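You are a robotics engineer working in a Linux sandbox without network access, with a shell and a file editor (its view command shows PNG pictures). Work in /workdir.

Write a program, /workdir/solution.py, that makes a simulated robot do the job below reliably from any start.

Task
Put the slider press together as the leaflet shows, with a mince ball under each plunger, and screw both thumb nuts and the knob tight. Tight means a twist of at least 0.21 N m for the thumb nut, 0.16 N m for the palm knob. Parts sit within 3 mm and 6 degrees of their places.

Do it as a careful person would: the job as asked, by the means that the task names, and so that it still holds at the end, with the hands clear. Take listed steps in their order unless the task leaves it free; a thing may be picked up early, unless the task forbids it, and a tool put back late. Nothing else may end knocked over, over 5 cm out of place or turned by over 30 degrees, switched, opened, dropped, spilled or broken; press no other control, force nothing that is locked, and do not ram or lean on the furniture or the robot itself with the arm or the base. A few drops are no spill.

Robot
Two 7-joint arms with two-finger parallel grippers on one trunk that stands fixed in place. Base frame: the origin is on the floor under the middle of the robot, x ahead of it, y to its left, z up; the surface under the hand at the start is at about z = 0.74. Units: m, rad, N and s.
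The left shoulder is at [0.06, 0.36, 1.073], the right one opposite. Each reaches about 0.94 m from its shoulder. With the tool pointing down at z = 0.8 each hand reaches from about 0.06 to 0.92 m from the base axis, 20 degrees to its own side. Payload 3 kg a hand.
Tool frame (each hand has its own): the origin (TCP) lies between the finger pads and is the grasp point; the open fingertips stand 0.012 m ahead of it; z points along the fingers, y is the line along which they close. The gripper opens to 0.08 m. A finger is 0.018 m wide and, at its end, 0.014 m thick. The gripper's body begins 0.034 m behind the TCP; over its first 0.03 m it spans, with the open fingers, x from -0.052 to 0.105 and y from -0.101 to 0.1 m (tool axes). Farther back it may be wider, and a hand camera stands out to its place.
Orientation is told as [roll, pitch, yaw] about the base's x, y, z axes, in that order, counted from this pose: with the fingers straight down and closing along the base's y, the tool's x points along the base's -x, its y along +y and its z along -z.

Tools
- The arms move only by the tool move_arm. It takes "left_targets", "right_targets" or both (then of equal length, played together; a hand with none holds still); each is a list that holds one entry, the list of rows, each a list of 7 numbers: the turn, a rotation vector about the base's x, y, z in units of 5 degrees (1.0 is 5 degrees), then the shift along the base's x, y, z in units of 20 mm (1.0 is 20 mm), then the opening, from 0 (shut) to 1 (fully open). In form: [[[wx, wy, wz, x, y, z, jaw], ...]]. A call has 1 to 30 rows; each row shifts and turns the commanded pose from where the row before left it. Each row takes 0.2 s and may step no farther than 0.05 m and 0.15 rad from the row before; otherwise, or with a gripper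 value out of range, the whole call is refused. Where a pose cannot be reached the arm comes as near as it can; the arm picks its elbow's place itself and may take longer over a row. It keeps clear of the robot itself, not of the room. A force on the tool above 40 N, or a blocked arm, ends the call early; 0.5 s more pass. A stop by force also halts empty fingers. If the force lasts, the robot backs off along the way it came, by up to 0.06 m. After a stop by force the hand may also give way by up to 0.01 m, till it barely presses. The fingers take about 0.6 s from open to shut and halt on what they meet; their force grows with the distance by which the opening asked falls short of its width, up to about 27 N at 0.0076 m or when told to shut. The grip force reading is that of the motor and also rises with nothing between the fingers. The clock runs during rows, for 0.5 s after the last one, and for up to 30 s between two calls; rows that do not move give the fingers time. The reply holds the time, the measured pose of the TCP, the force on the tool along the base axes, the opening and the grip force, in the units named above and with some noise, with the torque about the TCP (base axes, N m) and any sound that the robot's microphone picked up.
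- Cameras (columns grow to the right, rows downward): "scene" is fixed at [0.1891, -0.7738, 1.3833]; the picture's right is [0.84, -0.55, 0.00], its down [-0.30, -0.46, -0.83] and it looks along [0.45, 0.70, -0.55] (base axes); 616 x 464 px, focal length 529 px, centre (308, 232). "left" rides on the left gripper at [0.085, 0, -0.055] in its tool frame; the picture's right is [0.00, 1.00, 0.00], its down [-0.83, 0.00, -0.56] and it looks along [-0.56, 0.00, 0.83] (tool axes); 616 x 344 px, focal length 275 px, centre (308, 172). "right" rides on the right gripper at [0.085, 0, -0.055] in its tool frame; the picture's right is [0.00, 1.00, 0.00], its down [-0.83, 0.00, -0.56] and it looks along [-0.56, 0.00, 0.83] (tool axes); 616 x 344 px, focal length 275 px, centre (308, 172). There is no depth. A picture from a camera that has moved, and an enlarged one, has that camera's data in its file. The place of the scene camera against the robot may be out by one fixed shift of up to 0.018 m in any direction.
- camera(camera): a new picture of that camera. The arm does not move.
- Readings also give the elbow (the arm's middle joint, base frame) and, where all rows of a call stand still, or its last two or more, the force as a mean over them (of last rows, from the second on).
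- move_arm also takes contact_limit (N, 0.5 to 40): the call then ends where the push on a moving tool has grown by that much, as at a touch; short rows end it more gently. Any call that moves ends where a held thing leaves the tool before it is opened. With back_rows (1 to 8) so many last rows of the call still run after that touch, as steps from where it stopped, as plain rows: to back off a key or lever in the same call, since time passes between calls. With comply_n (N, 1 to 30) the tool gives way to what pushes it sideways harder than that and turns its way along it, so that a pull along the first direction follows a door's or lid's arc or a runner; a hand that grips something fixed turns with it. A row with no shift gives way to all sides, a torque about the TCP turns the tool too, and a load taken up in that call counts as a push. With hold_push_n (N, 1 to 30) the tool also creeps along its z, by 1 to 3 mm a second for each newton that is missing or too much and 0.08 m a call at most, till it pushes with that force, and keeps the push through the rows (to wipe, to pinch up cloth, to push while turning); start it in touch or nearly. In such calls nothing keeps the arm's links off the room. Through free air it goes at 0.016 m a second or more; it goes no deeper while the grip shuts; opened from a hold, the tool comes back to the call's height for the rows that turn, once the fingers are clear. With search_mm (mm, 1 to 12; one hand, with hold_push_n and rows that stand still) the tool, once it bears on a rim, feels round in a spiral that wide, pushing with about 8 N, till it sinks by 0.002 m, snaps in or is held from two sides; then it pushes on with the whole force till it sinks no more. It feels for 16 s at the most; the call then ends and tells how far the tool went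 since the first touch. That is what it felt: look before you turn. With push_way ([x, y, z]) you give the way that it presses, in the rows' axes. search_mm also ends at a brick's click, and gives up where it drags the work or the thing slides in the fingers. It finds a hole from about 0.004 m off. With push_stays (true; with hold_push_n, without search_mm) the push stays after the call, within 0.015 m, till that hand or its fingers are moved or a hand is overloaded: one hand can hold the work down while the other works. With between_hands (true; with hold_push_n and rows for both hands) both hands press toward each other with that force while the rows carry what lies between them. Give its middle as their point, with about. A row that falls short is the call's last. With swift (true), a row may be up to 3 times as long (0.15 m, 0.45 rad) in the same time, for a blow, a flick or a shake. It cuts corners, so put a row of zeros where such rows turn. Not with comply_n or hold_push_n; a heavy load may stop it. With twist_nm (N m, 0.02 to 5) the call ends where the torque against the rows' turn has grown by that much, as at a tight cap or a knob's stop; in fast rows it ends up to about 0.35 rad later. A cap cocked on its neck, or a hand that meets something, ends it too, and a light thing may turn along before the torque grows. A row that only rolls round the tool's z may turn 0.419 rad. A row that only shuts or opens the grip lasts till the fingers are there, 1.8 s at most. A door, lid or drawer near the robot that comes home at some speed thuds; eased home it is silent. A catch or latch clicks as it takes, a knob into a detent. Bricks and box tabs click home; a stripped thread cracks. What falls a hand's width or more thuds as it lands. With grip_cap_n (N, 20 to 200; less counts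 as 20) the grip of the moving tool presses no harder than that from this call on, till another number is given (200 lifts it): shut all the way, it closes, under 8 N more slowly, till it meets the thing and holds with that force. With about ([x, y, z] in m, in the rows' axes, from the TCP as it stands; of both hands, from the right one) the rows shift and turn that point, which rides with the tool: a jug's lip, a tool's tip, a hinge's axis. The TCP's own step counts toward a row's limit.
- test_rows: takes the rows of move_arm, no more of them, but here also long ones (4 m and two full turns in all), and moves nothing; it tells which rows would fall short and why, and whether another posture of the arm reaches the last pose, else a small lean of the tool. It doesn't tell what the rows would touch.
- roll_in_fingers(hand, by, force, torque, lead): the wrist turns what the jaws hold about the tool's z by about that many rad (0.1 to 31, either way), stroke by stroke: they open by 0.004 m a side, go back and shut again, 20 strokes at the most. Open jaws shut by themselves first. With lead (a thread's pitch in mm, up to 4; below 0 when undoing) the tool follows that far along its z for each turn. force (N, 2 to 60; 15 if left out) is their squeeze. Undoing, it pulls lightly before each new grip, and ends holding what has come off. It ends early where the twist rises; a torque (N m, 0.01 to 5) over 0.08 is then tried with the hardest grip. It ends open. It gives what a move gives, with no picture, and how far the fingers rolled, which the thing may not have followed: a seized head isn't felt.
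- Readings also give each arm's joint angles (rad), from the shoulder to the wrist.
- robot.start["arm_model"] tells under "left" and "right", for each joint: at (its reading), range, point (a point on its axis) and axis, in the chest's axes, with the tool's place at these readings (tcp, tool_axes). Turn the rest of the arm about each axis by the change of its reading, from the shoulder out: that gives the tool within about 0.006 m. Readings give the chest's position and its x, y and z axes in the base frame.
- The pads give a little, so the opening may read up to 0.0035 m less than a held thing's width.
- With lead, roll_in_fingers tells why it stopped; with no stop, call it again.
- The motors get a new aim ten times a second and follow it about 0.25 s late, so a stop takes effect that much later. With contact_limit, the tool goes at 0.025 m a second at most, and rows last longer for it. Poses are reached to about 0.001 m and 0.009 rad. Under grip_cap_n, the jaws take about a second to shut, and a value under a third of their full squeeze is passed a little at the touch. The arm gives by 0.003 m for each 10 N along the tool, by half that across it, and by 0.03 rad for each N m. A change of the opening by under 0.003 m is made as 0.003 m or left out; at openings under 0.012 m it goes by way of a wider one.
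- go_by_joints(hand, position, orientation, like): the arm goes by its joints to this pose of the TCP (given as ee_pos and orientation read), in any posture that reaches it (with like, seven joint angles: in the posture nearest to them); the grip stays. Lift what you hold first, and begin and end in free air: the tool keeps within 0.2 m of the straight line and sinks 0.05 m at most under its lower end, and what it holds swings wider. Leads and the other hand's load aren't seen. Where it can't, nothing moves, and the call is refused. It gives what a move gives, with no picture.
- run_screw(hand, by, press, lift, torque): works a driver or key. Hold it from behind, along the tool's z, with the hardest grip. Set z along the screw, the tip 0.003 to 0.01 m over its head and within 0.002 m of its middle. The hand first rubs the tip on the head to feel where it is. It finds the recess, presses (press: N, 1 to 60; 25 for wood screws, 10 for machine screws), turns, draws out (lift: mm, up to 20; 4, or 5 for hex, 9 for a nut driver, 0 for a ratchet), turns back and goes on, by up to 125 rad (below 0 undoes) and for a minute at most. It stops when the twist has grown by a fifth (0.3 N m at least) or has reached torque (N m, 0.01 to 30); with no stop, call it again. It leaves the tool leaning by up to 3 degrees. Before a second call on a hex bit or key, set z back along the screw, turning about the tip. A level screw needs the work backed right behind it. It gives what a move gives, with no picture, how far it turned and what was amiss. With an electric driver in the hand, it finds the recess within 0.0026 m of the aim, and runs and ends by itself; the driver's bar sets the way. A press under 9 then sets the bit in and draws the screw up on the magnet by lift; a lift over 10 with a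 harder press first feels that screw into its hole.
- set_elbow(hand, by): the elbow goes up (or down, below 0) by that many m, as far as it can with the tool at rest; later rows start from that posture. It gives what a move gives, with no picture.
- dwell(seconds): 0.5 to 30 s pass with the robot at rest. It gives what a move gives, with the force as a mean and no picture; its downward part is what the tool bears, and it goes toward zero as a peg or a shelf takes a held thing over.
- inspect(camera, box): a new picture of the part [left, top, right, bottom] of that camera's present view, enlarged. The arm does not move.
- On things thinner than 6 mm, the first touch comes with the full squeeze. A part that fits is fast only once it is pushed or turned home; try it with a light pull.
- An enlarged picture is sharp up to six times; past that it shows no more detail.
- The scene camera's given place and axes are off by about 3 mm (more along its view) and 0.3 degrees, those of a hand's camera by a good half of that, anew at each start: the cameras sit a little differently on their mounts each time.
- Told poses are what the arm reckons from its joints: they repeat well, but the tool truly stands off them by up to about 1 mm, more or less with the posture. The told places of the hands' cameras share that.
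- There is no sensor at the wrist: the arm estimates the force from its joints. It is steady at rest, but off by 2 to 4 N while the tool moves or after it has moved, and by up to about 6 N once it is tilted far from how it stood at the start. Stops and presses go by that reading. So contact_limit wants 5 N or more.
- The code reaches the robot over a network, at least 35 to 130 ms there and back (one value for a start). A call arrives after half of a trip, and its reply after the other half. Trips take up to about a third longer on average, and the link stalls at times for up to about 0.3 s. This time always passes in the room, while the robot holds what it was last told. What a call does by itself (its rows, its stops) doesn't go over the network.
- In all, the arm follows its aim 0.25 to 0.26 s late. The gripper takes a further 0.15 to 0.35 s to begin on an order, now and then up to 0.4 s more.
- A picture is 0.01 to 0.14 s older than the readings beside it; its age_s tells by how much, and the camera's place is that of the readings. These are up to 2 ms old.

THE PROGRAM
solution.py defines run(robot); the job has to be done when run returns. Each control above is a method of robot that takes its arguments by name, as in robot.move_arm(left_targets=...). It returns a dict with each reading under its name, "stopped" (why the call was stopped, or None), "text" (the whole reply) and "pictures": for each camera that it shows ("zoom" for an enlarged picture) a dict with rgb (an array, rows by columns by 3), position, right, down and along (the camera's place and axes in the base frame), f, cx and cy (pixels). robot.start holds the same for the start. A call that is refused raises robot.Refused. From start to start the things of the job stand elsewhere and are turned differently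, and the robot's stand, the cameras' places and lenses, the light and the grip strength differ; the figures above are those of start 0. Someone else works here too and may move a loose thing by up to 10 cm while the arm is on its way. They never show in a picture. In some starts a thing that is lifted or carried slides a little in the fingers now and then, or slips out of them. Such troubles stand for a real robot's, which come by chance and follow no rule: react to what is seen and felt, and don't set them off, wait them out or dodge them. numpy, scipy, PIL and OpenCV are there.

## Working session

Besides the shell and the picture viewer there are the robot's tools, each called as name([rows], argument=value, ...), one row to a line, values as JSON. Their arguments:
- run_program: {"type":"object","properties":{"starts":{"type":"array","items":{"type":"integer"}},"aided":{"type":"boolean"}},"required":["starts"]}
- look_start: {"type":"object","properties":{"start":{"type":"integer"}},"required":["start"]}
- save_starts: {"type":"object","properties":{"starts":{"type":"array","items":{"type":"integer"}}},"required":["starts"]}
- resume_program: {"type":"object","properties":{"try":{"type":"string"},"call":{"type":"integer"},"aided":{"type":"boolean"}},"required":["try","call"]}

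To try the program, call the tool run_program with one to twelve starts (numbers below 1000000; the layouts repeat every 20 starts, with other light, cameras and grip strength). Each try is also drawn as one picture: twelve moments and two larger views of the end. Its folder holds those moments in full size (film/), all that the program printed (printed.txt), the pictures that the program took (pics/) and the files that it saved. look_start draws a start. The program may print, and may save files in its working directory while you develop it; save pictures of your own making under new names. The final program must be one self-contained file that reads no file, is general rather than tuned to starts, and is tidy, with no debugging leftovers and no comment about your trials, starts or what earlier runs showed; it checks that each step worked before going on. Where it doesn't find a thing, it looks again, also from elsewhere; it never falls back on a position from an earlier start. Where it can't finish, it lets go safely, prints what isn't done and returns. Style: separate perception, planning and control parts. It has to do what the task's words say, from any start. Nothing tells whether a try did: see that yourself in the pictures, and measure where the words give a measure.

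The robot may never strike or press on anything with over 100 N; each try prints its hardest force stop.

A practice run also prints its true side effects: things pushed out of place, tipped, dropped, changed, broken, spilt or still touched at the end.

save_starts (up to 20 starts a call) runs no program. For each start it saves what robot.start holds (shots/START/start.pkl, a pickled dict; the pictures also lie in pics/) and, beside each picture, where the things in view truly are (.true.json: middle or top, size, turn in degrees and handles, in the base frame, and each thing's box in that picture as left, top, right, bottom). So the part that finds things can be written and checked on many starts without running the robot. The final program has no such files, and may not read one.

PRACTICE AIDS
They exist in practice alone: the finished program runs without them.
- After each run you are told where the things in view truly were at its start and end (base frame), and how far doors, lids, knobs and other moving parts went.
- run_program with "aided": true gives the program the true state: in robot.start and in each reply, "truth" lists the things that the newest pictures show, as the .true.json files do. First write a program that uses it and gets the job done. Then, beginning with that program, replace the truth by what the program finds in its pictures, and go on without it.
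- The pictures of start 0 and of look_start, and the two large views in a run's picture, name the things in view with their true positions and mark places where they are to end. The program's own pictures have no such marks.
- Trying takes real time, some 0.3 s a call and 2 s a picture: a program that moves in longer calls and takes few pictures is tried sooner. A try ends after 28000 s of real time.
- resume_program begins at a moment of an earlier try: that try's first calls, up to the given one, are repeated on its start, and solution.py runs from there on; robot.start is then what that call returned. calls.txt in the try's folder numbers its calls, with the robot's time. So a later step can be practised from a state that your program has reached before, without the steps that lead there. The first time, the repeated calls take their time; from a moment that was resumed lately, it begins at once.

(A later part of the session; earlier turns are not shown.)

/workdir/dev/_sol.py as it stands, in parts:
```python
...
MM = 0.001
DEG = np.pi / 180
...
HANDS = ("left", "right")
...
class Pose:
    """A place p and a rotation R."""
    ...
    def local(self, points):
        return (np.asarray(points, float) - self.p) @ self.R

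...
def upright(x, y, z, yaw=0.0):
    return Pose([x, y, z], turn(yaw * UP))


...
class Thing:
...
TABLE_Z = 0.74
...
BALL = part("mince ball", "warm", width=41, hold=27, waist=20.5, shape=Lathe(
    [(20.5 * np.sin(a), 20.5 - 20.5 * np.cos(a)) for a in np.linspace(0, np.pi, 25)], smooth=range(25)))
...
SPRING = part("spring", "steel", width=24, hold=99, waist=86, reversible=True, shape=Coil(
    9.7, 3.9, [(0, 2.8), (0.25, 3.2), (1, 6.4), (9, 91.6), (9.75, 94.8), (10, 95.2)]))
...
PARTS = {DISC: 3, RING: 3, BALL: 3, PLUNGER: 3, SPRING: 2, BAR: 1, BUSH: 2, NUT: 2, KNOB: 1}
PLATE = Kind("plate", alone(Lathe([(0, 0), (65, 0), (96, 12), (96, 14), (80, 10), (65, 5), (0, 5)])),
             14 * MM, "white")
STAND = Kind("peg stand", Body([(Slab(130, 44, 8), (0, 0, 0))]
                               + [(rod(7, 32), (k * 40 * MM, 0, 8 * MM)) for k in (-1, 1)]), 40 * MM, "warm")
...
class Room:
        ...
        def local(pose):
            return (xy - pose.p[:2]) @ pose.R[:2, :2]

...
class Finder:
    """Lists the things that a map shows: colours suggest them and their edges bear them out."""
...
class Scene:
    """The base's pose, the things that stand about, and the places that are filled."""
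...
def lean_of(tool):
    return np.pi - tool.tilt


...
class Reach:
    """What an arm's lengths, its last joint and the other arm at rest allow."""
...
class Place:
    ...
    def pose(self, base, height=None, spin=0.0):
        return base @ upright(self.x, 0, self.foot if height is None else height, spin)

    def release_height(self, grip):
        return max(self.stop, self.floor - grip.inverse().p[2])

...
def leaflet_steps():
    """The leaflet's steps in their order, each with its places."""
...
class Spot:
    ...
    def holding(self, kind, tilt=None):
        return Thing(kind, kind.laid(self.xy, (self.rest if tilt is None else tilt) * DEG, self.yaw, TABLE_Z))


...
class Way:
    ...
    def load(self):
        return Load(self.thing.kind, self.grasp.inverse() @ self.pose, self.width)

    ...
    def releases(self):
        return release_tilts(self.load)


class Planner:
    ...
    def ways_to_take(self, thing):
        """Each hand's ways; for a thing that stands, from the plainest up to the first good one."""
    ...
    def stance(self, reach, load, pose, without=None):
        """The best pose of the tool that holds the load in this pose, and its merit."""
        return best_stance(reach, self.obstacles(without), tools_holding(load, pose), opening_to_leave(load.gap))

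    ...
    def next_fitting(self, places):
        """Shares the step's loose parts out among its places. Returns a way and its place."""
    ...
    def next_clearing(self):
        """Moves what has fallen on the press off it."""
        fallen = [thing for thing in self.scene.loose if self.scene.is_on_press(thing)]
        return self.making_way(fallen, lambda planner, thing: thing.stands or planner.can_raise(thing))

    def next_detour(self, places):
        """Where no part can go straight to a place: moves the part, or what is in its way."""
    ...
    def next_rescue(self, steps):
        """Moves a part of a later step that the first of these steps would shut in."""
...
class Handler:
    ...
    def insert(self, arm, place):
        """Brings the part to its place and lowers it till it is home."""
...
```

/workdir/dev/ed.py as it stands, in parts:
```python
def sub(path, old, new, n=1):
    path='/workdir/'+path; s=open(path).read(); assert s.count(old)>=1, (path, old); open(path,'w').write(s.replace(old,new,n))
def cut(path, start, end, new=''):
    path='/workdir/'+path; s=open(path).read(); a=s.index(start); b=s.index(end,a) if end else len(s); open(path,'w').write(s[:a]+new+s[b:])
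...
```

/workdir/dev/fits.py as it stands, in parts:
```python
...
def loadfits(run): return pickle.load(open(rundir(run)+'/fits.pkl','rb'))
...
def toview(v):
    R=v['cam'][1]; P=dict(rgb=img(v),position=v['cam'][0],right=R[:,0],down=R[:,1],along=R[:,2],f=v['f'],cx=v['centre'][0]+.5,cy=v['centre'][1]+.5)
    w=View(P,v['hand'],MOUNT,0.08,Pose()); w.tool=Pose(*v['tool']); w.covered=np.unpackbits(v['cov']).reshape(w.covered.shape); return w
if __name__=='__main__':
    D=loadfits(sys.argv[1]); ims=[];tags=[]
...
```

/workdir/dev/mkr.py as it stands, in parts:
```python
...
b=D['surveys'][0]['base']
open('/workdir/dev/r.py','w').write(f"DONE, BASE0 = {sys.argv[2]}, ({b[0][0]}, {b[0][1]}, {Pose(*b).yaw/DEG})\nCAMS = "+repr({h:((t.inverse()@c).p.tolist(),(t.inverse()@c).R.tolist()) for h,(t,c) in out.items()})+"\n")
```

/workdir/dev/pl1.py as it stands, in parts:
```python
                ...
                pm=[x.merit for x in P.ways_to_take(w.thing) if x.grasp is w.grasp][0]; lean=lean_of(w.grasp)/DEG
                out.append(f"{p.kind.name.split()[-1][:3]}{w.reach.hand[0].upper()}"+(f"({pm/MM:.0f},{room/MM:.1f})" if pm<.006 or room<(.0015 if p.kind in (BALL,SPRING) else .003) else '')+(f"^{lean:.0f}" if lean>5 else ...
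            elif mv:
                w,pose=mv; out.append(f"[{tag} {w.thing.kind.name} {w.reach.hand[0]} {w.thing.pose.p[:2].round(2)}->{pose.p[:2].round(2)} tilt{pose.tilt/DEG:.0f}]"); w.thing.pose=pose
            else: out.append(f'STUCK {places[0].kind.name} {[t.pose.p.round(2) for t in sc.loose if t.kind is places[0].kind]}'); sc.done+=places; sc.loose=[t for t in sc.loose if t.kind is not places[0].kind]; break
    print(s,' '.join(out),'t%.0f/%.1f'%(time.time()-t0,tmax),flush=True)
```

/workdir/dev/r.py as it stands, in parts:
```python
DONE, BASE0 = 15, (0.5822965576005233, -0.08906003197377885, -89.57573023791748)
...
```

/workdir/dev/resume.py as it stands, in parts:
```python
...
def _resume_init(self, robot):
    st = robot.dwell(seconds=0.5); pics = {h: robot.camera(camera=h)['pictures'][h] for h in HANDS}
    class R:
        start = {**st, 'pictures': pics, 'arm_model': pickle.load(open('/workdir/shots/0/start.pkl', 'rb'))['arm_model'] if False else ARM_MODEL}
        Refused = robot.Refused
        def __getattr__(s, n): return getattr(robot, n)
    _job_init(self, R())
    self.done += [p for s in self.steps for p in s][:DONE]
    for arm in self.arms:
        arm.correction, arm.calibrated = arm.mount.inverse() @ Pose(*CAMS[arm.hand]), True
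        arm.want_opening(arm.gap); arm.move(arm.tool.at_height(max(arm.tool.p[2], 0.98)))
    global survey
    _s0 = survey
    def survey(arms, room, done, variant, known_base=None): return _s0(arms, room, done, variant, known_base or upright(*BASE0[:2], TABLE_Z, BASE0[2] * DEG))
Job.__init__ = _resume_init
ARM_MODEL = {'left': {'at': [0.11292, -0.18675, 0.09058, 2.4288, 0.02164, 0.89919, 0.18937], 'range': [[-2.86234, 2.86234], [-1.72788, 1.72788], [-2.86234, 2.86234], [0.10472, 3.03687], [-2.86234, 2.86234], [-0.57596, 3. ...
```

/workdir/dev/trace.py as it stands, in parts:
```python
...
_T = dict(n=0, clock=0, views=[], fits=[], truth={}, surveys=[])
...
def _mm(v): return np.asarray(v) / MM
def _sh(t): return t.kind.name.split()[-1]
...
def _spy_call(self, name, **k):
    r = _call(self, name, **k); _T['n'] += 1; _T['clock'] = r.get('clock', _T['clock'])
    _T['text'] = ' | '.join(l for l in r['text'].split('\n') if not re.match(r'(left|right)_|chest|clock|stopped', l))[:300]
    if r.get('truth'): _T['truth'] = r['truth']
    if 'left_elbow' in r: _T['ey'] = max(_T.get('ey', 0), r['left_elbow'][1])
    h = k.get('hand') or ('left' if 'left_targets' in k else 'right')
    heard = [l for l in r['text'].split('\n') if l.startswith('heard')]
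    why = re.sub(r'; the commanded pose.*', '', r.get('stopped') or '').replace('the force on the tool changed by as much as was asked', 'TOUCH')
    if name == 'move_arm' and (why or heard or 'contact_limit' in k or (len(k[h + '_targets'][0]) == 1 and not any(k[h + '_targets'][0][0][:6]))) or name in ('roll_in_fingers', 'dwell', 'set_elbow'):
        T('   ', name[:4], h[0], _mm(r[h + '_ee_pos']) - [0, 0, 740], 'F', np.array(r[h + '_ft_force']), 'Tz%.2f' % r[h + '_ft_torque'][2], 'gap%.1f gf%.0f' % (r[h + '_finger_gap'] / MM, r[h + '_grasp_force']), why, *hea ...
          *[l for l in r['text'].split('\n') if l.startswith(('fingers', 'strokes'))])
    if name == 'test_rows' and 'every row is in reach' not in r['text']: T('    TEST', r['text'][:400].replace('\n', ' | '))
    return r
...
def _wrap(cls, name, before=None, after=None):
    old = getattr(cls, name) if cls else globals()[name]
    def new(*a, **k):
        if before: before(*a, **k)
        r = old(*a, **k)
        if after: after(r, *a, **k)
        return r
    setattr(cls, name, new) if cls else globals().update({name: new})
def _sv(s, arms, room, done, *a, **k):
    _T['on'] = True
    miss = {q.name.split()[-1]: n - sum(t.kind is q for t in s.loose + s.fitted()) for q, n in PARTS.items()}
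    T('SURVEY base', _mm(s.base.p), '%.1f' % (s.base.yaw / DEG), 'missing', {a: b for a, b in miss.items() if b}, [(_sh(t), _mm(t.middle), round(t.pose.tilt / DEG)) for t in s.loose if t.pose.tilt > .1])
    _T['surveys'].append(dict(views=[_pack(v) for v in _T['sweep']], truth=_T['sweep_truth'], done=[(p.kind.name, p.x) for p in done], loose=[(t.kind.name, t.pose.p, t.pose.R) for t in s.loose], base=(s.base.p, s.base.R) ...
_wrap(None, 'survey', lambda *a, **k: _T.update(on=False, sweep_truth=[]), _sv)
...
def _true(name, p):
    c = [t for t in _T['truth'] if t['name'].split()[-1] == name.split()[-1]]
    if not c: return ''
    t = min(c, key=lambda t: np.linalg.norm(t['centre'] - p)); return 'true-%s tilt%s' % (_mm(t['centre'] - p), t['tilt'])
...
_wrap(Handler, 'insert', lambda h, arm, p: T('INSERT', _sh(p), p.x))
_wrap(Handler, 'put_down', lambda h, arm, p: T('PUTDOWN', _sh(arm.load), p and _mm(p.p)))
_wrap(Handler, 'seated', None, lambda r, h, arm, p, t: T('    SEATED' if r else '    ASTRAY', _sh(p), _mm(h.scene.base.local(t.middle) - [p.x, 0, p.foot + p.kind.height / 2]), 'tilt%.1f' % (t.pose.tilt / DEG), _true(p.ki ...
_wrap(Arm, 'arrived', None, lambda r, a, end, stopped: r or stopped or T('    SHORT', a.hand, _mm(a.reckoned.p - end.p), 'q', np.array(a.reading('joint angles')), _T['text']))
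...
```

```bash
cd /workdir; cat src/50_survey.py src/55_finding.py src/58_measuring.py src/59_strays.py
```

```text
# ======================================================================================
# Perception: colours, and a map of the table from several pictures
# ======================================================================================

# ln(red / green) and ln(blue / green), less the same for the table's green.
TINTS = {"green": (0.0, 0.0), "grey": (0.13, 0.15), "purple": (0.5, 0.85),
         "warm": (0.55, -0.33), "brass": (0.42, -1.0), "wood": (0.72, -0.62)}


class Colours:
    """A picture's pixels sorted by material; the table sets the scale for colour and light."""

    def __init__(self, view):
        self.view = view
        logs = np.log(cv2.GaussianBlur(view.rgb.astype(np.float32), (0, 0), 0.9) + 4)
        logs -= self._table_colour(logs)
        tint = logs[..., [0, 2]] - logs[..., 1:2]
        nearest = np.argmin([np.sum((tint - t) ** 2, -1) for t in np.float32(list(TINTS.values()))], 0)
        self.layers = {name: nearest == i for i, name in enumerate(TINTS)}
        green, grey = self.layers["green"], self.layers["grey"]
        light = logs.mean(-1)
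        light -= self._spread(light, green & (view.covered == 0))
        sharp = view.tones(0.6).mean(-1)
        slope = np.hypot(cv2.Sobel(sharp, -1, 1, 0), cv2.Sobel(sharp, -1, 0, 1)) / 8
        self.layers.update(white=grey & (light > 0.3), black=(grey | green) & (light < -0.55),
                           steel=grey & (light > -0.5), warm=self.layers["warm"] | self.layers["wood"],
                           light=light, busy=np.clip(slope / 0.08, 0, 1) * (grey | green))

    def _table_colour(self, logs):
        height, width = logs.shape[:2]
        pixels = np.stack(np.meshgrid(np.arange(0, width, 3), np.arange(0, height, 3)), -1).reshape(-1, 2)
        x, y, _ = self.view.on_plane(pixels, TABLE_Z).T
        pixels = pixels[(x > 0.28) & (x < 0.95) & (np.abs(y) < 0.6) & self.view.shows(pixels)]
        colours = logs[pixels[:, 1], pixels[:, 0]] if len(pixels) > 50 else logs.reshape(-1, 3)
        greenness = colours[:, 1] - 0.8 * colours[:, 0] - 0.2 * colours[:, 2]
        return np.median(colours[greenness > np.percentile(greenness, 60)], 0)

    @staticmethod
    def _spread(values, where):
        """The values' broad mean over the chosen pixels, round each pixel."""
        size = values.shape[::-1]
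        small = [cv2.resize(np.float32(m), (size[0] // 8, size[1] // 8), interpolation=cv2.INTER_AREA)
                 for m in (values * where, where)]
        total, weight = (cv2.GaussianBlur(m, (0, 0), 4) for m in small)
        return cv2.resize(total / (weight + 0.01), size)


def kernel(inner, outer, cell):
    """Averages over a ring."""
    line = np.arange(-np.ceil(outer / cell), np.ceil(outer / cell) + 1) * cell
    radius = np.hypot(*np.meshgrid(line, line))
    ring = np.clip((outer - radius) / cell + 0.5, 0, 1) * np.clip((radius - inner) / cell + 0.5 + (inner == 0), 0, 1)
    return np.float32(ring / ring.sum())


def patch_kernel(boxes, yaw, cell):
    """Averages over rectangles (along from, to, across from, to; in mm) turned by yaw."""
    boxes = np.array(boxes, float) * MM
    size = np.ceil(np.hypot(np.abs(boxes[:, :2]).max(), np.abs(boxes[:, 2:]).max()) / cell)
    x, y = np.meshgrid(*[np.arange(-size, size + 1) * cell] * 2, indexing="ij")
    along, across = x * np.cos(yaw) + y * np.sin(yaw), y * np.cos(yaw) - x * np.sin(yaw)
    total = sum(np.clip(np.minimum(along - a, b - along) / cell + 0.5, 0, 1)
                * np.clip(np.minimum(across - c, d - across) / cell + 0.5, 0, 1) for a, b, c, d in boxes)
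    return np.float32(total / total.sum())


class TableMap:
    """What the pictures show at each spot of a level plane, averaged over the pictures."""
    CELL = 2 * MM

    def __init__(self, views, low=(0.14, -0.80), high=(1.10, 0.76)):
        self.colours = [Colours(view) for view in views]
        self.low = np.array(low)
        lines = [np.arange(a, b, self.CELL) for a, b in zip(low, high)]
        self.xy = np.stack(np.meshgrid(*lines, indexing="ij"), -1)
        self._plane = (None, None)

    def _sight(self, height):
        if self._plane[0] != height:
            points = np.dstack([self.xy, np.full(self.xy.shape[:2], TABLE_Z + height)])
            sights = []
            for colours in self.colours:
                view = colours.view
                pixels, depths = view.project(points)
                steep = (view.eye[2] - TABLE_Z - height) / np.linalg.norm(points - view.eye, axis=-1)
                sights.append((np.float32(pixels), np.float32(view.shows(pixels) * (depths > 0.05) * steep ** 3)))
            self._plane = (height, sights)
        return self._plane[1]

    def layer(self, name, height):
        sights = self._sight(height)
        total = sum(sample(np.float32(c.layers[name]), pixels) * weight
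                    for c, (pixels, weight) in zip(self.colours, sights))
        return total / (sum(weight for _, weight in sights) + 0.01)

    def ring_mean(self, layer, inner, outer):
        return cv2.filter2D(layer, -1, kernel(inner * MM, outer * MM, self.CELL))

    def spot(self, name, height, inside, outside):
        """High where a round patch of the material lies with none of it around (sizes in mm)."""
        layer = self.layer(name, height * MM)
        return self.ring_mean(layer, *inside) - self.ring_mean(layer, *outside)

    def pattern(self, layer, inside, outside, yaws):
        """The same for a pattern of rectangles, in its best direction: scores and directions."""
        best, best_yaws = np.full(layer.shape, -9, np.float32), np.zeros(layer.shape)
        for yaw in yaws:
            score = sum(sign * cv2.filter2D(layer, -1, patch_kernel(boxes, yaw, self.CELL))
                        for sign, boxes in ((1, inside), (-1, outside)))
            best_yaws[score > best] = yaw
            best = np.maximum(best, score)
        return best, best_yaws

    def strip(self, layer, length, width, rim, step=6):
        a, b = length / 2, width / 2
        around = [(-a - rim, a + rim, b, b + rim), (-a - rim, a + rim, -b - rim, -b),
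                  (a, a + rim, -b, b), (-a - rim, -a, -b, b)]
        return self.pattern(layer, [(-a, a, -b, b)], around, np.arange(-90, 90, step) * DEG)

    def peaks(self, score, least, apart, count):
        """The best spots as (place, score, cell), no two nearer than apart."""
        score, found = score.copy(), []
        while len(found) < count and score.max() > least:
            cell = np.unravel_index(np.argmax(score), score.shape)
            found.append((self.xy[cell], float(score[cell]), cell))
            score[np.linalg.norm(self.xy - self.xy[cell], axis=-1) < apart] = -9
        return found


@dataclass
class Room:
    """What stands still: the table's top (its middle and half sizes) and the leaflet's foot."""
    table: Pose
    half: np.ndarray
    leaflet: Pose

    def is_open(self, xy, margin=0.012):
        """Which spots lie on the table, and not under or behind the leaflet."""
        def local(pose):
            return (xy - pose.p[:2]) @ pose.R[:2, :2]

        area = np.all(np.abs(local(self.table)) < self.half - margin, -1)
        if self.leaflet is not None:
            back, aside = np.moveaxis(local(self.leaflet), -1, 0)
            area &= (back < -0.005) | (np.abs(aside) > LEAFLET_WIDTH / 2 + 0.005)
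        return area


def find_room(table_map):
    green = table_map.layer("green", 0.0)
    patches, _ = ndimage.label(cv2.erode(np.uint8(green > 0.6), np.ones((7, 7), np.uint8)))
    top = patches == np.argmax(np.bincount(patches.ravel())[1:]) + 1
    middle, size, angle = cv2.minAreaRect(np.float32(table_map.xy[top]))
    yaw = wrap(angle * DEG, np.pi / 2)
    size = np.array(size if abs(wrap(angle * DEG - yaw, np.pi)) < 0.1 else size[::-1])
    room = Room(upright(*middle, TABLE_Z, yaw), size / 2 + 3 * table_map.CELL, None)
    half = LEAFLET_WIDTH / MM / 2
    score, yaws = table_map.pattern(
        1 - green, [(0, 60, -half, half)],
        [(-20, 0, -half, half), (0, 50, half, half + 60), (0, 50, -half - 60, -half)], np.arange(-45, 46, 2.5) * DEG)
    for place, _, cell in table_map.peaks(score * room.is_open(table_map.xy, 0.05), 0.55, 1, 1):
        room.leaflet = upright(*place, TABLE_Z, yaws[cell])
    return room


def turning(axis, about, pose):
    """The twist that turns the pose about a line through the point."""
    return np.concatenate([np.cross(axis, pose.p - about), axis])


def fit_part(views, thing, reach, lift=1.2 * MM, spins=1, tilt=0.0):
    """Fits a thing that rests on something; lift and tilt tell how far off these may be.

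    A spring's wire only fits at the right spin about its axis, so that many spins are tried.
    """
    kind, pose = thing.kind, thing.pose
    twists, spreads = list(SLIDE_AND_LIFT), [0.05, 0.05, lift]
    lying = abs(pose.axis[2]) < 0.9
    if lying or not kind.round:
        twists.append(turning(UP, thing.middle, pose))
        spreads.append(0.2)
    if lying:
        twists.append(turning(unit(np.cross(UP, pose.axis)), thing.middle, pose))
        spreads.append(0.1)
    elif tilt:
        twists += [turning(axis, thing.middle, pose) for axis in np.eye(3)[:2]]
        spreads += [tilt, tilt]
    if kind is SPRING:
        twists.append(turning(pose.axis, pose.p, pose))
        spreads.append(0.6)
    starts = [pose @ upright(0, 0, 0, 2 * np.pi * k / spins) for k in range(spins if kind is SPRING else 1)]
    return max((fit_body(views, kind.body, start, twists, spreads, reach) for start in starts),
               key=lambda fit: fit.support)


CLEAREST_FIRST = (BAR, DISC, PLUNGER, RING, BUSH, KNOB, BALL, NUT, SPRING)


class Finder:
    """Lists the things that a map shows: colours suggest them and their edges bear them out."""

    def __init__(self, views, room=None):
        self.views, self.map = views, TableMap(views)
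        self.room = room or find_room(self.map)
        self.area = self.room.is_open(self.map.xy) & (np.linalg.norm(self.map.xy, axis=-1) < 0.98)
        self.props = []
        self.props = [prop for kind in (PLATE, STAND) for cue in self._cues(kind)
                      for prop in self._suggestions(kind, cue, 1)]

    def leave_out(self, thing, margin=0.010):
        outline = cv2.convexHull(np.float32((thing.cloud()[:, :2] - self.map.low) / self.map.CELL))
        patch = cv2.fillConvexPoly(np.zeros(self.area.shape, np.uint8), np.int32(outline[:, 0, ::-1]), 1)
        self.area &= ndimage.distance_transform_edt(patch == 0) * self.map.CELL > margin

    def find(self, kind, count):
        doubtful = kind in (NUT, SPRING)
        found = []
        for cue in self._cues(kind) if count else ():
            fits = [self._fit(thing) for thing in self._suggestions(kind, cue, count - len(found) + 2 * doubtful)]
            for fit in sorted(fits, key=lambda fit: -fit.support)[:count - len(found)]:
                if fit.support > (0.43 if doubtful else 0.25):
                    found.append(Thing(kind, fit.pose))
                    self.leave_out(found[-1])
            if len(found) == count:
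                break
        return found

    def confirm(self, thing):
        """The thing in a list if it still stands where it did, else an empty list."""
        fit = self._fit(thing)
        if fit.support < 0.35:
            return []
        self.leave_out(Thing(thing.kind, fit.pose))
        return [Thing(thing.kind, fit.pose)]

    def _fit(self, thing):
        views = sorted((v for v in self.views if v.shows(v.project(thing.middle)[0], 10)),
                       key=lambda v: np.linalg.norm(v.eye - thing.middle))
        views = [v for v in views if v.hand == views[0].hand][:3]
        fit = fit_part(views, thing, 7 * MM, spins=5)
        return replace(fit, pose=fit.pose.at_height(thing.pose.p[2])) if thing.pose.tilt < 1 * DEG else fit

    def _suggestions(self, kind, cue, count):
        score, yaws, least, rest = cue
        apart = max(0.04, 0.9 * np.ptp(kind.body.cloud[:, 0]))
        peaks = self.map.peaks(np.where(self.area, score, -9), least, apart, count)
        return [Thing(kind, upright(*place, rest_height([*place, 0], self.props), yaws[cell]) @ rest)
                for place, _, cell in peaks]

    def _cues(self, kind):
        """For each way that the kind may rest: scores, directions, the least score, the pose."""
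        m, standing, any_yaw = self.map, Pose(), np.zeros(self.area.shape)
        if kind.name == BASE.name:
            yield *m.strip(m.layer("black", 0.016), 320, 100, 15, step=3), 0.3, standing
        elif kind is BAR:
            yield *m.strip(m.layer("steel", 0.014), 310, 36, 12, step=3), 0.45, standing
        elif kind is STAND:
            yield *m.strip(m.layer("warm", 0.008), 130, 44, 12), 0.55, standing
        elif kind is PLATE:
            yield m.spot("steel", 12, (0, 90), (100, 115)), any_yaw, 0.6, standing
        elif kind is DISC:
            yield m.spot("white", 12, (0, 24), (30, 38)), any_yaw, 0.6, standing
        elif kind is PLUNGER:
            yield m.spot("purple", 12, (0, 24), (31, 38)), any_yaw, 0.4, standing
        elif kind is BALL:
            yield m.spot("warm", 22, (0, 18), (28, 36)), any_yaw, 0.6, standing
        elif kind is KNOB:
            spot, light = m.spot("warm", 28, (0, 19), (29, 37)), m.ring_mean(m.layer("light", 0.028), 0, 14)
            yield np.where(spot > 0.75, spot - light, 0), any_yaw, 0.95, standing
        elif kind is BUSH:
            yield m.spot("brass", 21, (5, 13), (19, 25)), any_yaw, 0.3, standing
        elif kind is NUT:
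            yield m.spot("black", 17, (0, 15), (21, 28)), any_yaw, 0.4, standing
        elif kind is RING:
            steel, light = m.layer("steel", 0.066), m.layer("light", 0.066)
            rim = m.ring_mean(steel, 27.5, 29.5) - m.ring_mean(steel, 33, 37)
            hollow = m.ring_mean(light, 27.5, 29.5) - m.ring_mean(light, 18, 24)
            yield np.minimum(rim, 1.5 * hollow), any_yaw, 0.3, standing
        elif kind is SPRING:
            column = np.min([m.spot("busy", z, (0, 12), (18, 30)) for z in (20, 40, 60, 80, 92)], 0)
            yield column, any_yaw, 0.26, standing
            busy = m.ring_mean(m.layer("busy", 0.015), 0, 4)
            solid = cv2.erode(busy, np.uint8(kernel(0, 6 * MM, m.CELL) > 0))
            yield *m.strip(solid, 86, 12, 14), 0.12, Pose([-0.049, 0, 0.012], turn([0, np.pi / 2, 0]))


# ======================================================================================
# Perception: what is known of the table, of the press and of a part in the fingers
# ======================================================================================

@dataclass
class Scene:
    """The base's pose, the things that stand about, and the places that are filled."""
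    room: Room
    base: Pose
    props: list
    loose: list
    done: list

    def fitted(self):
        return [Thing(place.kind, place.pose(self.base)) for place in self.done]

    def things(self):
        return [Thing(BASE, self.base)] + self.props + self.loose + self.fitted()

    def neighbours(self, thing):
        """What may hide the thing from a camera close by."""
        return [other for other in self.things() if other is not thing
                and (not other.kind.round or np.linalg.norm(other.middle - thing.middle) < 0.17)]

    def missing(self, kind):
        return PARTS[kind] - sum(entry.kind is kind for entry in self.loose + self.done)

    def is_on_press(self, thing):
        return bool(np.all(np.abs(self.base.local(thing.cloud())[:, :2]) < [0.158, 0.048], 1).any())

    def without(self, thing):
        return replace(self, loose=[other for other in self.loose if other is not thing])


def press_with(places):
    """The base and the parts on it as one thing, but for the springs, whose spin is not known."""
    members = [(shape, offset + [place.x, 0, place.foot]) for place in places if place.kind is not SPRING
               for shape, offset in place.kind.body.members]
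    return replace(BASE, body=Body(BASE.body.members + members))


def motion_between(kind, before, after):
    """The motion that takes a part from one pose to another, without a round part's spin."""
    R = shortest_turn(before.axis, after.axis) if kind.round else after.R @ before.R.T
    return Pose(after.p - R @ before.p, R)


@dataclass
class Load:
    """A part in the fingers: its pose in the tool's frame, and how the camera saw it there."""
    kind: Kind
    grip: Pose
    gap: float
    seen: Fit = None

    def carried(self, tool):
        return Thing(self.kind, tool @ self.grip)

    def tool_for(self, pose):
        return pose @ self.grip.inverse()

    def follow(self, view):
        """Takes over a slide that the picture shows; tells whether there was one."""
        fit = fit_held(view, self.kind, self.seen.pose, may_have_slid=False)
        shift = distance(motion_between(self.kind, self.seen.pose, fit.pose) @ self.grip, self.grip, 0.02)
        if shift < (3 if self.kind is BALL else 0.7) * MM and fit.support > 0.75 * self.seen.support:
            return False
        fit = fit_held(view, self.kind, self.seen.pose)
        self.grip, self.seen = motion_between(self.kind, self.seen.pose, fit.pose) @ self.grip, fit
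        return True


def fit_held(view, kind, grip, may_have_slid=True):
    """The fit of a held part, with its pose in the tool's frame.

    One picture tells the part's distance and pitch less well, so they are only fitted for a slide.
    """
    tool = view.tool
    pose = tool @ grip
    sight = unit(Thing(kind, pose).middle - view.eye)
    across = tool.R[:, 1]
    free = [([*np.cross(across, sight), 0, 0, 0], 0.05), ([*across, 0, 0, 0], 0.05),
            (turning(tool.R[:, 0], tool.p, pose), 1 * DEG)]
    if may_have_slid:
        free += [([*sight, 0, 0, 0], 3 * MM), (turning(across, tool.p, pose), 5 * DEG)]
    if kind is SPRING:
        free.append((turning(pose.axis, pose.p, pose), 0.3))
    if kind is BAR:
        free.append((turning(tool.axis, tool.p, pose), 1 * DEG))
    fit = fit_body([view], kind.body, pose, *zip(*free), reach=(5 if may_have_slid else 2.5) * MM)
    return replace(fit, pose=tool.inverse() @ fit.pose)


def landmark(place, base):
    """What a part is lined up with: its shapes on the base, and the corners of what to look at."""
    if place.kind in (DISC, RING):
        body, extent = BASE.body, [[-50, -50, 16], [50, 50, 20]]
    elif place.kind in (BALL, PLUNGER):
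        body, extent = RING.body.shifted([place.x, 0, BASE_TOP]), [[-30, -30, 50], [30, 30, 84]]
    elif place.kind is KNOB:
        body, extent = BAR.body.shifted([0, 0, BAR_FOOT]), [[-25, -20, 125], [25, 20, 142]]
    else:
        body, extent = alone(POST).shifted([place.x, 0, BASE_TOP]), [[-15, -15, 110], [15, 15, 155]]
    return body, base.apply(box_corners(np.array(extent) * MM) + [place.x, 0, 0])


def fit_landmark(views, body, base):
    """Where the base would stand, going by these shapes on it alone."""
    twists = np.eye(6)[[0, 1, 2, 5] if np.ptp(body.cloud[:, 0]) > 2 * POST_X else [0, 1, 2]]
    return fit_body(views, body, base, twists, [0.05, 0.05, 0.5 * MM, 2 * DEG][:len(twists)], 6 * MM)


def hole_offset(views, base, place):
    """How far the bar's hole lies from the post at the place, along the bar and across it."""
    post = Thing(replace(BASE, body=POSTS), base)
    hole = base @ Pose([place.x, 0, BAR_FOOT])
    fit = fit_body([view.among([post]) for view in views], BAR.body.shifted([-place.x, 0, 0]), hole,
                   np.eye(6)[[0, 1, 2, 5]], [0.05, 0.05, 1 * MM, 1 * DEG], 5 * MM)
    return hole.local(fit.pose.p)[:2] * (fit.support > 0.35)


def shows_mince(view, point):
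    """Whether the picture has the colour of mince round the point."""
    pixel, depth = view.project(point)
    half = int(5 * MM * view.f / depth)
    u, v = np.round(pixel).astype(int)
    patch = view.rgb[max(v - half, 0):v + half + 1, max(u - half, 0):u + half + 1].reshape(-1, 3).astype(float)
    return len(patch) > 0 and np.mean(patch[:, 0] > 1.3 * patch[:, 2] + 4) > 0.6


def find_strays(table_map, scene, kind):
    return []


def identify(views, scene, guess):
    return guess
```

```bash
cd /workdir; cat src/70_control.py; cat src/10_head.py | sed -n 1,106p
```

```text
# ======================================================================================
# Control: one arm, its fingers and its camera
# ======================================================================================

class Mishap(Exception):
    """A step went otherwise than planned; the job takes stock and goes on."""


class Link:
    """The robot, with its newest readings."""
    MOST_ROWS = 30

    def __init__(self, robot):
        self.robot, self.readings = robot, robot.start

    def call(self, name, **arguments):
        try:
            reply = getattr(self.robot, name)(**arguments)
        except self.robot.Refused as refusal:
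            raise Mishap(f"{name} was refused: {refusal}") from refusal
        if any(f"{hand}_ee_pos" in reply for hand in HANDS):
            self.readings = {**self.readings, **reply}
        return reply

    def play(self, rows_by_hand, **options):
        """Runs equally long lists of rows; returns why they were stopped, or None."""
        for first in range(0, max(map(len, rows_by_hand.values())), self.MOST_ROWS):
            targets = {f"{hand}_targets": [rows[first:first + self.MOST_ROWS]] for hand, rows in rows_by_hand.items()}
            stopped = self.call("move_arm", **targets, **options).get("stopped")
            if stopped:
                return stopped
        return None


class Arm:
    """Poses of the tool are those that its camera tells, since parts are measured by that camera.

    The joints' reckoning differs from that by an offset that changes slowly with the posture.
    """

    def __init__(self, link, hand):
        start = link.robot.start
        self.link, self.hand, self.reach = link, hand, Reach(hand)
        self.linkage = Linkage(start["arm_model"][hand], Pose(start["chest position"], np.transpose(start["chest axes"])))
        self.jaw, self.load = 1.0, None
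        self.offset, self.correction, self.calibrated = Pose(), Pose(), False
        self.aim = self.reckoned
        picture = start["pictures"][hand]
        self.mount = self.reckoned.inverse() @ camera_pose(picture)
        if np.linalg.norm(self.mount.p - CAMERA_PLACE) < 5 * MM:
            self.mount.p = CAMERA_PLACE
        self.focal, self.size = picture["f"], np.array(picture["rgb"].shape[1::-1])

    def reading(self, name):
        return self.link.readings[f"{self.hand}_{name}"]

    @property
    def reckoned(self):
        axes = Rotation.from_euler("xyz", self.reading("orientation")).as_matrix()
        return Pose(self.reading("ee_pos"), axes @ TOOL_DOWN)

    @property
    def tool(self):
        return self.reckoned @ self.offset

    @property
    def gap(self):
        return self.reading("finger_gap")

    def holds_load(self):
        return abs(self.gap - self.load.gap) < 5 * MM and self.reading("grasp_force") > 1.5

    def poses_through(self, corners, step, pauses=False):
        """The commanded pose, and those that lead on from it through the tool's poses."""
        poses = [self.aim]
        for corner in corners:
            corner = corner @ self.offset.inverse()
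            if len(poses) == 1 or distance(poses[-1], corner) > 0.1 * MM:
                pause = poses[-1:] if pauses and len(poses) > 1 else []
                poses += pause + between(self.reach, poses[-1], corner, step)
        return poses

    def rows_through(self, corners, step):
        """move_arm's rows through the tool's poses, and where they end."""
        poses = self.poses_through(corners, step, pauses=True)
        rows = [[*(rotvec_of(b.R @ a.R.T) / (5 * DEG)).tolist(), *((b.p - a.p) / 0.02).tolist(), self.jaw]
                for a, b in zip(poses, poses[1:])]
        return rows, poses[-1]

    def arrived(self, end, stopped):
        """Notes the commanded pose after a call; tells whether the arm got there."""
        there = not stopped and distance(self.reckoned, end) < 6 * MM
        self.aim = end if there else self.reckoned
        return there

    def run(self, corners, step, **options):
        rows, end = self.rows_through(corners, step)
        return self.arrived(end, self.link.play({self.hand: rows}, **options))

    def move(self, *corners, step=0.036):
        if not self.run(corners, step):
            raise Mishap(f"the {self.hand} arm did not get where it was sent")

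    def feel_down(self, z, step=0.005):
        """Lowers the tool slowly to this height or till it touches; returns how far above it is."""
        self.run([(self.aim @ self.offset).raised(z - self.tool.p[2])], step, contact_limit=6)
        return self.tool.p[2] - z

    def line_up(self, pose, drop=0.002, arm_length=0.0, tries=4):
        """Comes onto the upright line through the pose more exactly than one move does.

        Each try makes up for half of the last one's miss, and goes a little lower to keep the
        joints moving. A miss in yaw counts as the way of a point arm_length out.
        """
        self.move(pose.raised((tries + 2) * drop), pose.raised(tries * drop), step=0.015)
        for _ in range(tries):
            aside, turned = (pose.p - self.tool.p)[:2], wrap(tool_yaw(pose) - tool_yaw(self.tool))
            if np.hypot(np.linalg.norm(aside), arm_length * turned) < 0.5 * MM:
                break
            step = np.array([*aside / 2, -drop, 0, 0, turned / 2 * (arm_length > 0)])
            self.move((self.aim @ self.offset).twisted(step), step=0.015)

    def twist_down(self, z, axis_point):
        """Turns the tool to and fro under a light push that gives way sideways, till it is down at
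        this height or sinks no more; returns how far above it is.
        """
        rows = [[0, 0, 1.5 * way, 0, 0, 0, self.jaw] for way in [1] * 3 + [-1] * 6 + [1] * 3]
        for _ in range(4):
            before = self.tool
            self.link.play({self.hand: rows}, hold_push_n=4, comply_n=1, push_way=[0, 0, -1],
                           about=[*(axis_point - before.p)[:2].tolist(), 0])
            self.aim = self.reckoned
            if self.tool.p[2] < z + 1 * MM or self.tool.p[2] > before.p[2] - 0.3 * MM:
                break
        return self.tool.p[2] - z

    def swing_elbow_for(self, corners, where=None):
        """Swings the elbow beforehand, here or in that pose, if it would stray on the way through the corners."""
        angles = np.array(self.reading("joint angles"))
        if self.linkage.room_along(angles, self.poses_through(corners, 0.04)) < 0:
            if where:
                self.move(where)
            angles, aim = np.array(self.reading("joint angles")), self.aim
            orientation = Rotation.from_matrix(aim.R @ TOOL_DOWN).as_euler("xyz")
            for posture in self.linkage.swing_for(angles, self.poses_through(corners, 0.04)):
                self.link.call("go_by_joints", hand=self.hand, position=aim.p.tolist(),
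                               orientation=orientation.tolist(), like=posture.tolist())
                self.aim = self.reckoned

    def travel(self, corners, then=(), opening=None):
        """Follows a route, if that and the poses that are to come after it are in reach."""
        self.swing_elbow_for([*corners, *then], where=corners[0])
        rows, _ = self.rows_through([*corners, *then], 0.15)
        if "every row is in reach" not in self.link.call("test_rows", **{f"{self.hand}_targets": [rows]})["text"]:
            self.reach.failed.append(corners[-1])
            raise Mishap(f"the {self.hand} arm cannot follow its way")
        if opening:
            self.want_opening(opening)
        self.move(*corners)

    def want_opening(self, opening):
        """The fingers go to this opening during the next move."""
        self.jaw = min(opening / FULL_OPENING, 1.0)

    def set_fingers(self, opening, rows=1, most_force=200):
        self.want_opening(opening)
        self.arrived(self.aim, self.link.play({self.hand: [[0.0] * 6 + [self.jaw]] * rows}, grip_cap_n=most_force))

    def pinch(self, width, force):
        """Closes on something soft, a little further each time, till it is held with about this force."""
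        opening = width
        while opening > width - 6 * MM:
            self.set_fingers(opening, rows=4, most_force=20)
            lack = force - self.reading("grasp_force")
            if lack < 1.5:
                return
            self.set_fingers(opening + 4 * MM, most_force=20)
            opening -= min(0.3 * lack, 1.2) * MM

    def roll(self, by, torque, lead):
        """Screws in what lies between the fingers; returns why it stopped, or None."""
        reply = self.link.call("roll_in_fingers", hand=self.hand, by=by, force=15, torque=torque, lead=lead)
        self.aim = self.reckoned
        self.want_opening(self.gap)
        return reply.get("stopped")

    def _view(self, picture):
        view = View(picture, self.hand, self.mount, self.gap, self.correction)
        self.offset = self.reckoned.inverse() @ view.tool
        return view

    def glance(self):
        return self._view(self.link.call("camera", camera=self.hand)["pictures"][self.hand])

    def close_up(self, points, margin=0.006):
        """An enlarged picture that takes in the points."""
        local = (self.tool @ self.mount).local(points)
        depths = np.maximum(local[:, 2:], 0.02)
        pixels = np.clip(self.size / 2 + self.focal * local[:, :2] / depths, 0, self.size)
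        extent = np.ptp(pixels, axis=0) + 2 * self.focal * margin / depths.mean()
        box = self.size * np.clip(np.max(extent / self.size), 1 / 6, 1)
        corner = np.clip((pixels.min(0) + pixels.max(0) - box) / 2, 0, self.size - box)
        if box[0] > 0.9 * self.size[0]:
            return self.glance()
        reply = self.link.call("inspect", camera=self.hand, box=[int(v) for v in (*corner, *(corner + box))])
        return self._view(reply["pictures"]["zoom"])


def move_both(arms, poses):
    """Moves both arms at once, each straight to its pose."""
    for arm, pose in zip(arms, poses):
        arm.swing_elbow_for([pose])
    ways = [arm.rows_through([pose], 0.04) for arm, pose in zip(arms, poses)]
    count = max(len(rows) for rows, _ in ways)
    stopped = arms[0].link.play({arm.hand: rows + [[0.0] * 6 + [arm.jaw]] * (count - len(rows))
                                 for arm, (rows, _) in zip(arms, ways)})
    for arm, (_, end) in zip(arms, ways):
        arm.arrived(end, stopped)
    if stopped:
        raise Mishap(f"the arms were stopped: {stopped}")
"""Puts the slider press together as its leaflet shows.

The file has five parts: the models of the parts and of the hand, perception, planning,
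control, and the job's steps. Units are m, rad, N and s unless a name or a note says otherwise.
"""
import copy
from dataclasses import dataclass, replace
from functools import cached_property
from itertools import accumulate, chain, permutations, product

import cv2
import numpy as np
from scipy import ndimage
from scipy.spatial.transform import Rotation

MM = 0.001
DEG = np.pi / 180
UP = np.array([0.0, 0.0, 1.0])
HANDS = ("left", "right")


# ======================================================================================
# Geometry
# ======================================================================================

def unit(v):
    v = np.asarray(v, float)
    return v / np.maximum(np.linalg.norm(v, axis=-1, keepdims=True), 1e-12)


def turn(rotvec):
    return Rotation.from_rotvec(np.asarray(rotvec, float)).as_matrix()


def rotvec_of(matrix):
    return Rotation.from_matrix(matrix).as_rotvec()


def wrap(angle, period=2 * np.pi):
    return (angle + period / 2) % period - period / 2


def heading(angle):
    return np.array([np.cos(angle), np.sin(angle), 0.0])


def shortest_turn(a, b):
    """The rotation that takes direction a to direction b."""
    axis = np.cross(a, b)
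    if np.linalg.norm(axis) < 1e-9:
        axis = np.cross(a, [0.6, 0.8, 0.0] if abs(a[2]) > 0.5 else UP)
    return turn(unit(axis) * np.arccos(np.clip(np.dot(a, b), -1, 1)))


class Pose:
    """A place p and a rotation R."""

    def __init__(self, p=(0.0, 0.0, 0.0), R=None):
        self.p = np.array(p, float)
        self.R = np.eye(3) if R is None else np.array(R, float)

    def __matmul__(self, other):
        return Pose(self.p + self.R @ other.p, self.R @ other.R)

    def inverse(self):
        return Pose(-self.R.T @ self.p, self.R.T)

    def apply(self, points):
        return np.asarray(points, float) @ self.R.T + self.p

    def local(self, points):
        return (np.asarray(points, float) - self.p) @ self.R

    def shifted(self, by):
        return Pose(self.p + by, self.R)

    def raised(self, by):
        return self.shifted(by * UP)

    def at_height(self, z):
        return Pose([self.p[0], self.p[1], z], self.R)

    def twisted(self, twist):
        """Shifted by twist[:3] and turned about its own origin by twist[3:], in outer axes."""
        return Pose(self.p + twist[:3], turn(twist[3:]) @ self.R)

    @property
    def axis(self):
        return self.R[:, 2]

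    @property
    def yaw(self):
        return np.arctan2(self.R[1, 0], self.R[0, 0])

    @property
    def tilt(self):
        return np.arccos(np.clip(self.R[2, 2], -1, 1))


def upright(x, y, z, yaw=0.0):
    return Pose([x, y, z], turn(yaw * UP))


def distance(a, b, arm_length=0.1):
    """How far apart two poses are; their turn counts as the way of a point that far out."""
    return np.linalg.norm(a.p - b.p) + arm_length * np.linalg.norm(rotvec_of(a.R @ b.R.T))
```

```bash
cd /workdir/dev; cat ed.py fits.py ev.sh tr.sh mkr.py; cat > /tmp/u.py <<'EOF'
import sys; sys.path.insert(0,'/workdir/dev')
from ed import *
T='/workdir/dev/trace.py'
sub(T,"def _sv(s, arms, room, done, *a, **k):\n    _T['on'] = True\n","def _sv(r, arms, room, done, *a, **k):\n    _T['on'] = True; s, guesses = r\n")
sub(T,"for t in s.loose if t.pose.tilt > .1])\n","for t in s.loose if t.pose.tilt > .1], 'guesses', [(_sh(t), _mm(t.middle)) for t in guesses])\n")
sub(T,"p and _mm(p.p)))","p and (_mm(p.xy), p.rest)))")
sub(T,"""_wrap(Handler, 'seated', None, lambda r, h, arm, p, t: T('    SEATED' if r else '    ASTRAY', _sh(p), _mm(h.scene.base.local(t.middle) - [p.x, 0, p.foot + p.kind.height / 2]), 'tilt%.1f' % (t.pose.tilt / DEG), _true(p.kind.name, Thing(p.kind, p.pose(h.scene.base)).middle)))""",
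"""_wrap(Handler, 'seated', None, lambda r, h, arm, p, t: T('    SEATED' if r else '    ASTRAY', _sh(p), _true(p.kind.name, Thing(p.kind, p.pose(h.scene.base)).middle)))
_wrap(Handler, 'study', lambda h, g: T('STUDY', _sh(g), _mm(g.middle)), lambda r, h, g: T('    STUDIED', r and (_mm(r.middle), round(r.pose.tilt / DEG), _true(r.kind.name, r.middle))))
_wrap(None, 'hole_offset', None, lambda r, *a: T('    hole', _mm(r)))
_wrap(Linkage, 'swing_for', None, lambda r, *a: T('    SWING', len(r)))""")
sub(T,"name in ('roll_in_fingers', 'dwell', 'set_elbow')","name in ('roll_in_fingers', 'dwell', 'go_by_joints')")
R='/workdir/dev/resume.py'
cut(R,"    global survey\n","Job.__init__ = _resume_init","""    global find_press
    _f0 = find_press
    def find_press(finder, earlier, done): return _f0(finder, earlier or Scene(None, upright(*BASE0[:2], TABLE_Z, BASE0[2] * DEG), [], [], []), done)
""")
EOF
python3 /tmp/u.py; tail -8 resume.py | cut -c1-220
cat > pl2.py <<'EOF'
# offline planning test on a run's survey:  pl2.py RUN:START[:k] ...
from fits import *
import time
K={k.name:k for k in list(PARTS)+[PLATE,STAND]}
def scene_of(tag):
    r,s,*k=tag.split(':'); fn=f'/tmp/scene_{r}_{s}_{k[0] if k else 0}.pkl'; steps=leaflet_steps()
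    if not os.path.exists(fn):
        S=loadfits(f'{r}:{s}')['surveys'][int(k[0]) if k else 0]
        F=Finder([toview(v) for v in S['views']]); del S['views']
        pickle.dump((F.room,[(p.kind.name,p.pose) for p in F.props],S),open(fn,'wb'))
    room,props,S=pickle.load(open(fn,'rb'))
    done=[p for st in steps for p in st if (p.kind.name,p.x) in S['done']]
    return Scene(room,Pose(*S['base']),[Thing(K[n],p) for n,p in props],[Thing(K[n],Pose(p,R)) for n,p,R in S['loose']],done),steps
def play(sc,steps,upto=99):
    R=[Reach(h) for h in HANDS]; t0=time.time(); out=[]; tmax=0
    for step in steps[:upto]:
        for n in range(12):
            places=[p for p in step if p not in sc.done]
            if not places: break
            t1=time.time()
            P=Planner(sc,R); tag='CLEAR'; mv=P.next_clearing(); f=None
            if not mv: tag='RESCUE'; mv=P.next_rescue([places]+steps[steps.index(step)+1:])
            if not mv:
                f=P.next_fitting(places); tag='DETOUR'
                if not f: mv=P.next_detour(places)
            tmax=max(tmax,time.time()-t1)
            if f:
                w,p=f; tool,room=P.stance(w.reach,w.load,p.pose(sc.base,p.release_height(w.load.grip)),w.thing)
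                pm=[x.merit for x in P.ways_to_take(w.thing) if x.grasp is w.grasp][0]; lean=lean_of(w.grasp)/DEG
                out.append(f"{p.kind.name.split()[-1][:3]}{w.reach.hand[0].upper()}"+(f"({pm/MM:.0f},{room/MM:.1f})" if pm<.006 or room<(.0015 if p.kind in (BALL,SPRING) else .003) else '')+(f"^{lean:.0f}" if lean>5 else '')); sc.loose.remove(w.thing); sc.done.append(p)
            elif mv:
                w,spot=mv; pose=spot.holding(w.thing.kind).pose
                out.append(f"[{tag} {w.thing.kind.name.split()[-1]} {w.reach.hand[0]} lean{lean_of(w.grasp)/DEG:.0f} {w.thing.pose.p[:2].round(2)}t{w.thing.pose.tilt/DEG:.0f}->{pose.p[:2].round(2)}t{w.releases[spot.rest]}/{spot.rest}]"); w.thing.pose=pose
            else: out.append(f'STUCK {places[0].kind.name} {[t.pose.p.round(2) for t in sc.loose if t.kind is places[0].kind]}'); sc.done+=places; sc.loose=[t for t in sc.loose if t.kind is not places[0].kind]; break
    return ' '.join(out)+' t%.0f/%.1f'%(time.time()-t0,tmax)
if __name__=='__main__':
    for tag in sys.argv[1:]:
        sc,steps=scene_of(tag); print(tag,sc.base.p,play(sc,steps),flush=True)
EOF
ls ../runs | tr '\n' ' '
```

```text
def sub(path, old, new, n=1):
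    path='/workdir/'+path; s=open(path).read(); assert s.count(old)>=1, (path, old); open(path,'w').write(s.replace(old,new,n))
def cut(path, start, end, new=''):
    path='/workdir/'+path; s=open(path).read(); a=s.index(start); b=s.index(end,a) if end else len(s); open(path,'w').write(s[:a]+new+s[b:])
C='src/70_control.py'; H='src/80_handling.py'; M='src/58_measuring.py'; P='src/60_planning.py'; CH='src/62_choosing.py'; J='src/90_job.py'; F='src/55_finding.py'; L='src/75_looking.py'; K='src/30_parts.py'
from lib import *
def loadfits(run): return pickle.load(open(rundir(run)+'/fits.pkl','rb'))
def img(v): return cv2.imdecode(v['jpg'],1)
def toview(v):
    R=v['cam'][1]; P=dict(rgb=img(v),position=v['cam'][0],right=R[:,0],down=R[:,1],along=R[:,2],f=v['f'],cx=v['centre'][0]+.5,cy=v['centre'][1]+.5)
    w=View(P,v['hand'],MOUNT,0.08,Pose()); w.tool=Pose(*v['tool']); w.covered=np.unpackbits(v['cov']).reshape(w.covered.shape); return w
if __name__=='__main__':
    D=loadfits(sys.argv[1]); ims=[];tags=[]
    for i in eval(sys.argv[2]):
        f=D['fits'][i]
        for vi,pts in list(zip(f['views'],f['pts']))[-int(sys.argv[5]) if len(sys.argv)>5 else 0:]:
            w=toview(D['views'][vi]); im=(255*(w.rgb/255.)**(1/1.3)).astype(np.uint8)
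            uv=w.project(pts)[0]
            for u,v in uv[w.shows(uv)]: cv2.circle(im,(int(round(u)),int(round(v))),1,(255,0,0),-1)
            ims.append(im); tags.append(f"#{i} {f['name']}")
    sheet(ims,int(sys.argv[3]) if len(sys.argv)>3 else 3,float(sys.argv[4]) if len(sys.argv)>4 else .7,tags=tags)
#!/bin/bash
# events of all starts of a run
for d in /workdir/runs/$1_start*; do echo "== $(basename $d)"; grep -E "left the tool|SLID|thud|MISHAP|ASTRAY|TAKE|PUTDOWN|SHORT|passed its limit|Traceback" $d/trace.txt | sed 's/stopped in //; s/  */ /g; s/F \[[^]]*\] Tz[-0-9.]* //' | cut -c1-${3:-150} | awk '/TAKE/{t=$0;next}{if(t!=""){print t;t=""} print}' | head -${2:-14}; done
#!/bin/bash
# usage: tr.sh RUN from to  : trace lines between call numbers
awk -F'[][ ]' -v a=$2 -v b=$3 '$2>=a && $2<=b' /workdir/runs/$1/trace.txt | sed 's/stopped in //; s/  */ /g' | cut -c1-${4:-170}
# python3 dev/mkr.py RUN:START DONE  -> dev/r.py for the resume harness
from fits import *
D=loadfits(sys.argv[1]); out={}
for v in D['views']+[v for s in D['surveys'] for v in s['views']]:
    out.setdefault(v['hand'],(Pose(*v['tool']),Pose(*v['cam'])))
b=D['surveys'][0]['base']
open('/workdir/dev/r.py','w').write(f"DONE, BASE0 = {sys.argv[2]}, ({b[0][0]}, {b[0][1]}, {Pose(*b).yaw/DEG})\nCAMS = "+repr({h:((t.inverse()@c).p.tolist(),(t.inverse()@c).R.tolist()) for h,(t,c) in out.items()})+"\n")
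    for arm in self.arms:
        arm.correction, arm.calibrated = arm.mount.inverse() @ Pose(*CAMS[arm.hand]), True
        arm.want_opening(arm.gap); arm.move(arm.tool.at_height(max(arm.tool.p[2], 0.98)))
    global survey
    _s0 = survey
    def survey(arms, room, done, variant, known_base=None): return _s0(arms, room, done, variant, known_base or upright(*BASE0[:2], TABLE_Z, BASE0[2] * DEG))
Job.__init__ = _resume_init
ARM_MODEL = {'left': {'at': [0.11292, -0.18675, 0.09058, 2.4288, 0.02164, 0.89919, 0.18937], 'range': [[-2.86234, 2.86234], [-1.72788, 1.72788], [-2.86234, 2.86234], [0.10472, 3.03687], [-2.86234, 2.86234], [-0.57596, 3.
002_start2 003_start0 004_start0 005_start0 005_start1 005_start10 005_start11 005_start2 005_start3 005_start4 005_start5 005_start6 005_start7 005_start8 005_start9 006_start0 007_start0 008_start10 009_start0 010_start0 011_start0 011_start1 011_start12 011_start2 012_start0 012_start13 012_start14 012_start15 012_start3 012_start4 013_start0 014_start0 015_start0 016_start0 017_start0 018_start0 019_start15 020_start0 020_start1 020_start2 020_start3 021_start10 021_start11 021_start16 021_start17 021_start18 021_start19 021_start4 021_start5 021_start6 021_start7 021_start8 021_start9 022_start19 022_start8 023_start17 Traceback (most recent call last):
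  File "/tmp/u.py", line 4, in <module>
    sub(T,"def _sv(s, arms, room, done, *a, **k):\n    _T['on'] = True\n","def _sv(r, arms, room, done, *a, **k):\n    _T['on'] = True; s, guesses = r\n")
    ~~~^^^^^^^^^^^^^^^^^^^^^^^^^^^^^^^^^^^^^^^^^^^^^^^^^^^^^^^^^^^^^^^^^^^^^^^^^^^^^^^^^^^^^^^^^^^^^^^^^^^^^^^^^^^^^^^^^^^^^^^^^^^^^^^^^^^^^^^^^^^^^^^^^^^
  File "/workdir/dev/ed.py", line 2, in sub
    path='/workdir/'+path; s=open(path).read(); assert s.count(old)>=1, (path, old); open(path,'w').write(s.replace(old,new,n))
                             ~~~~^^^^^^
FileNotFoundError: [Errno 2] No such file or directory: '/workdir//workdir/dev/trace.py'
```

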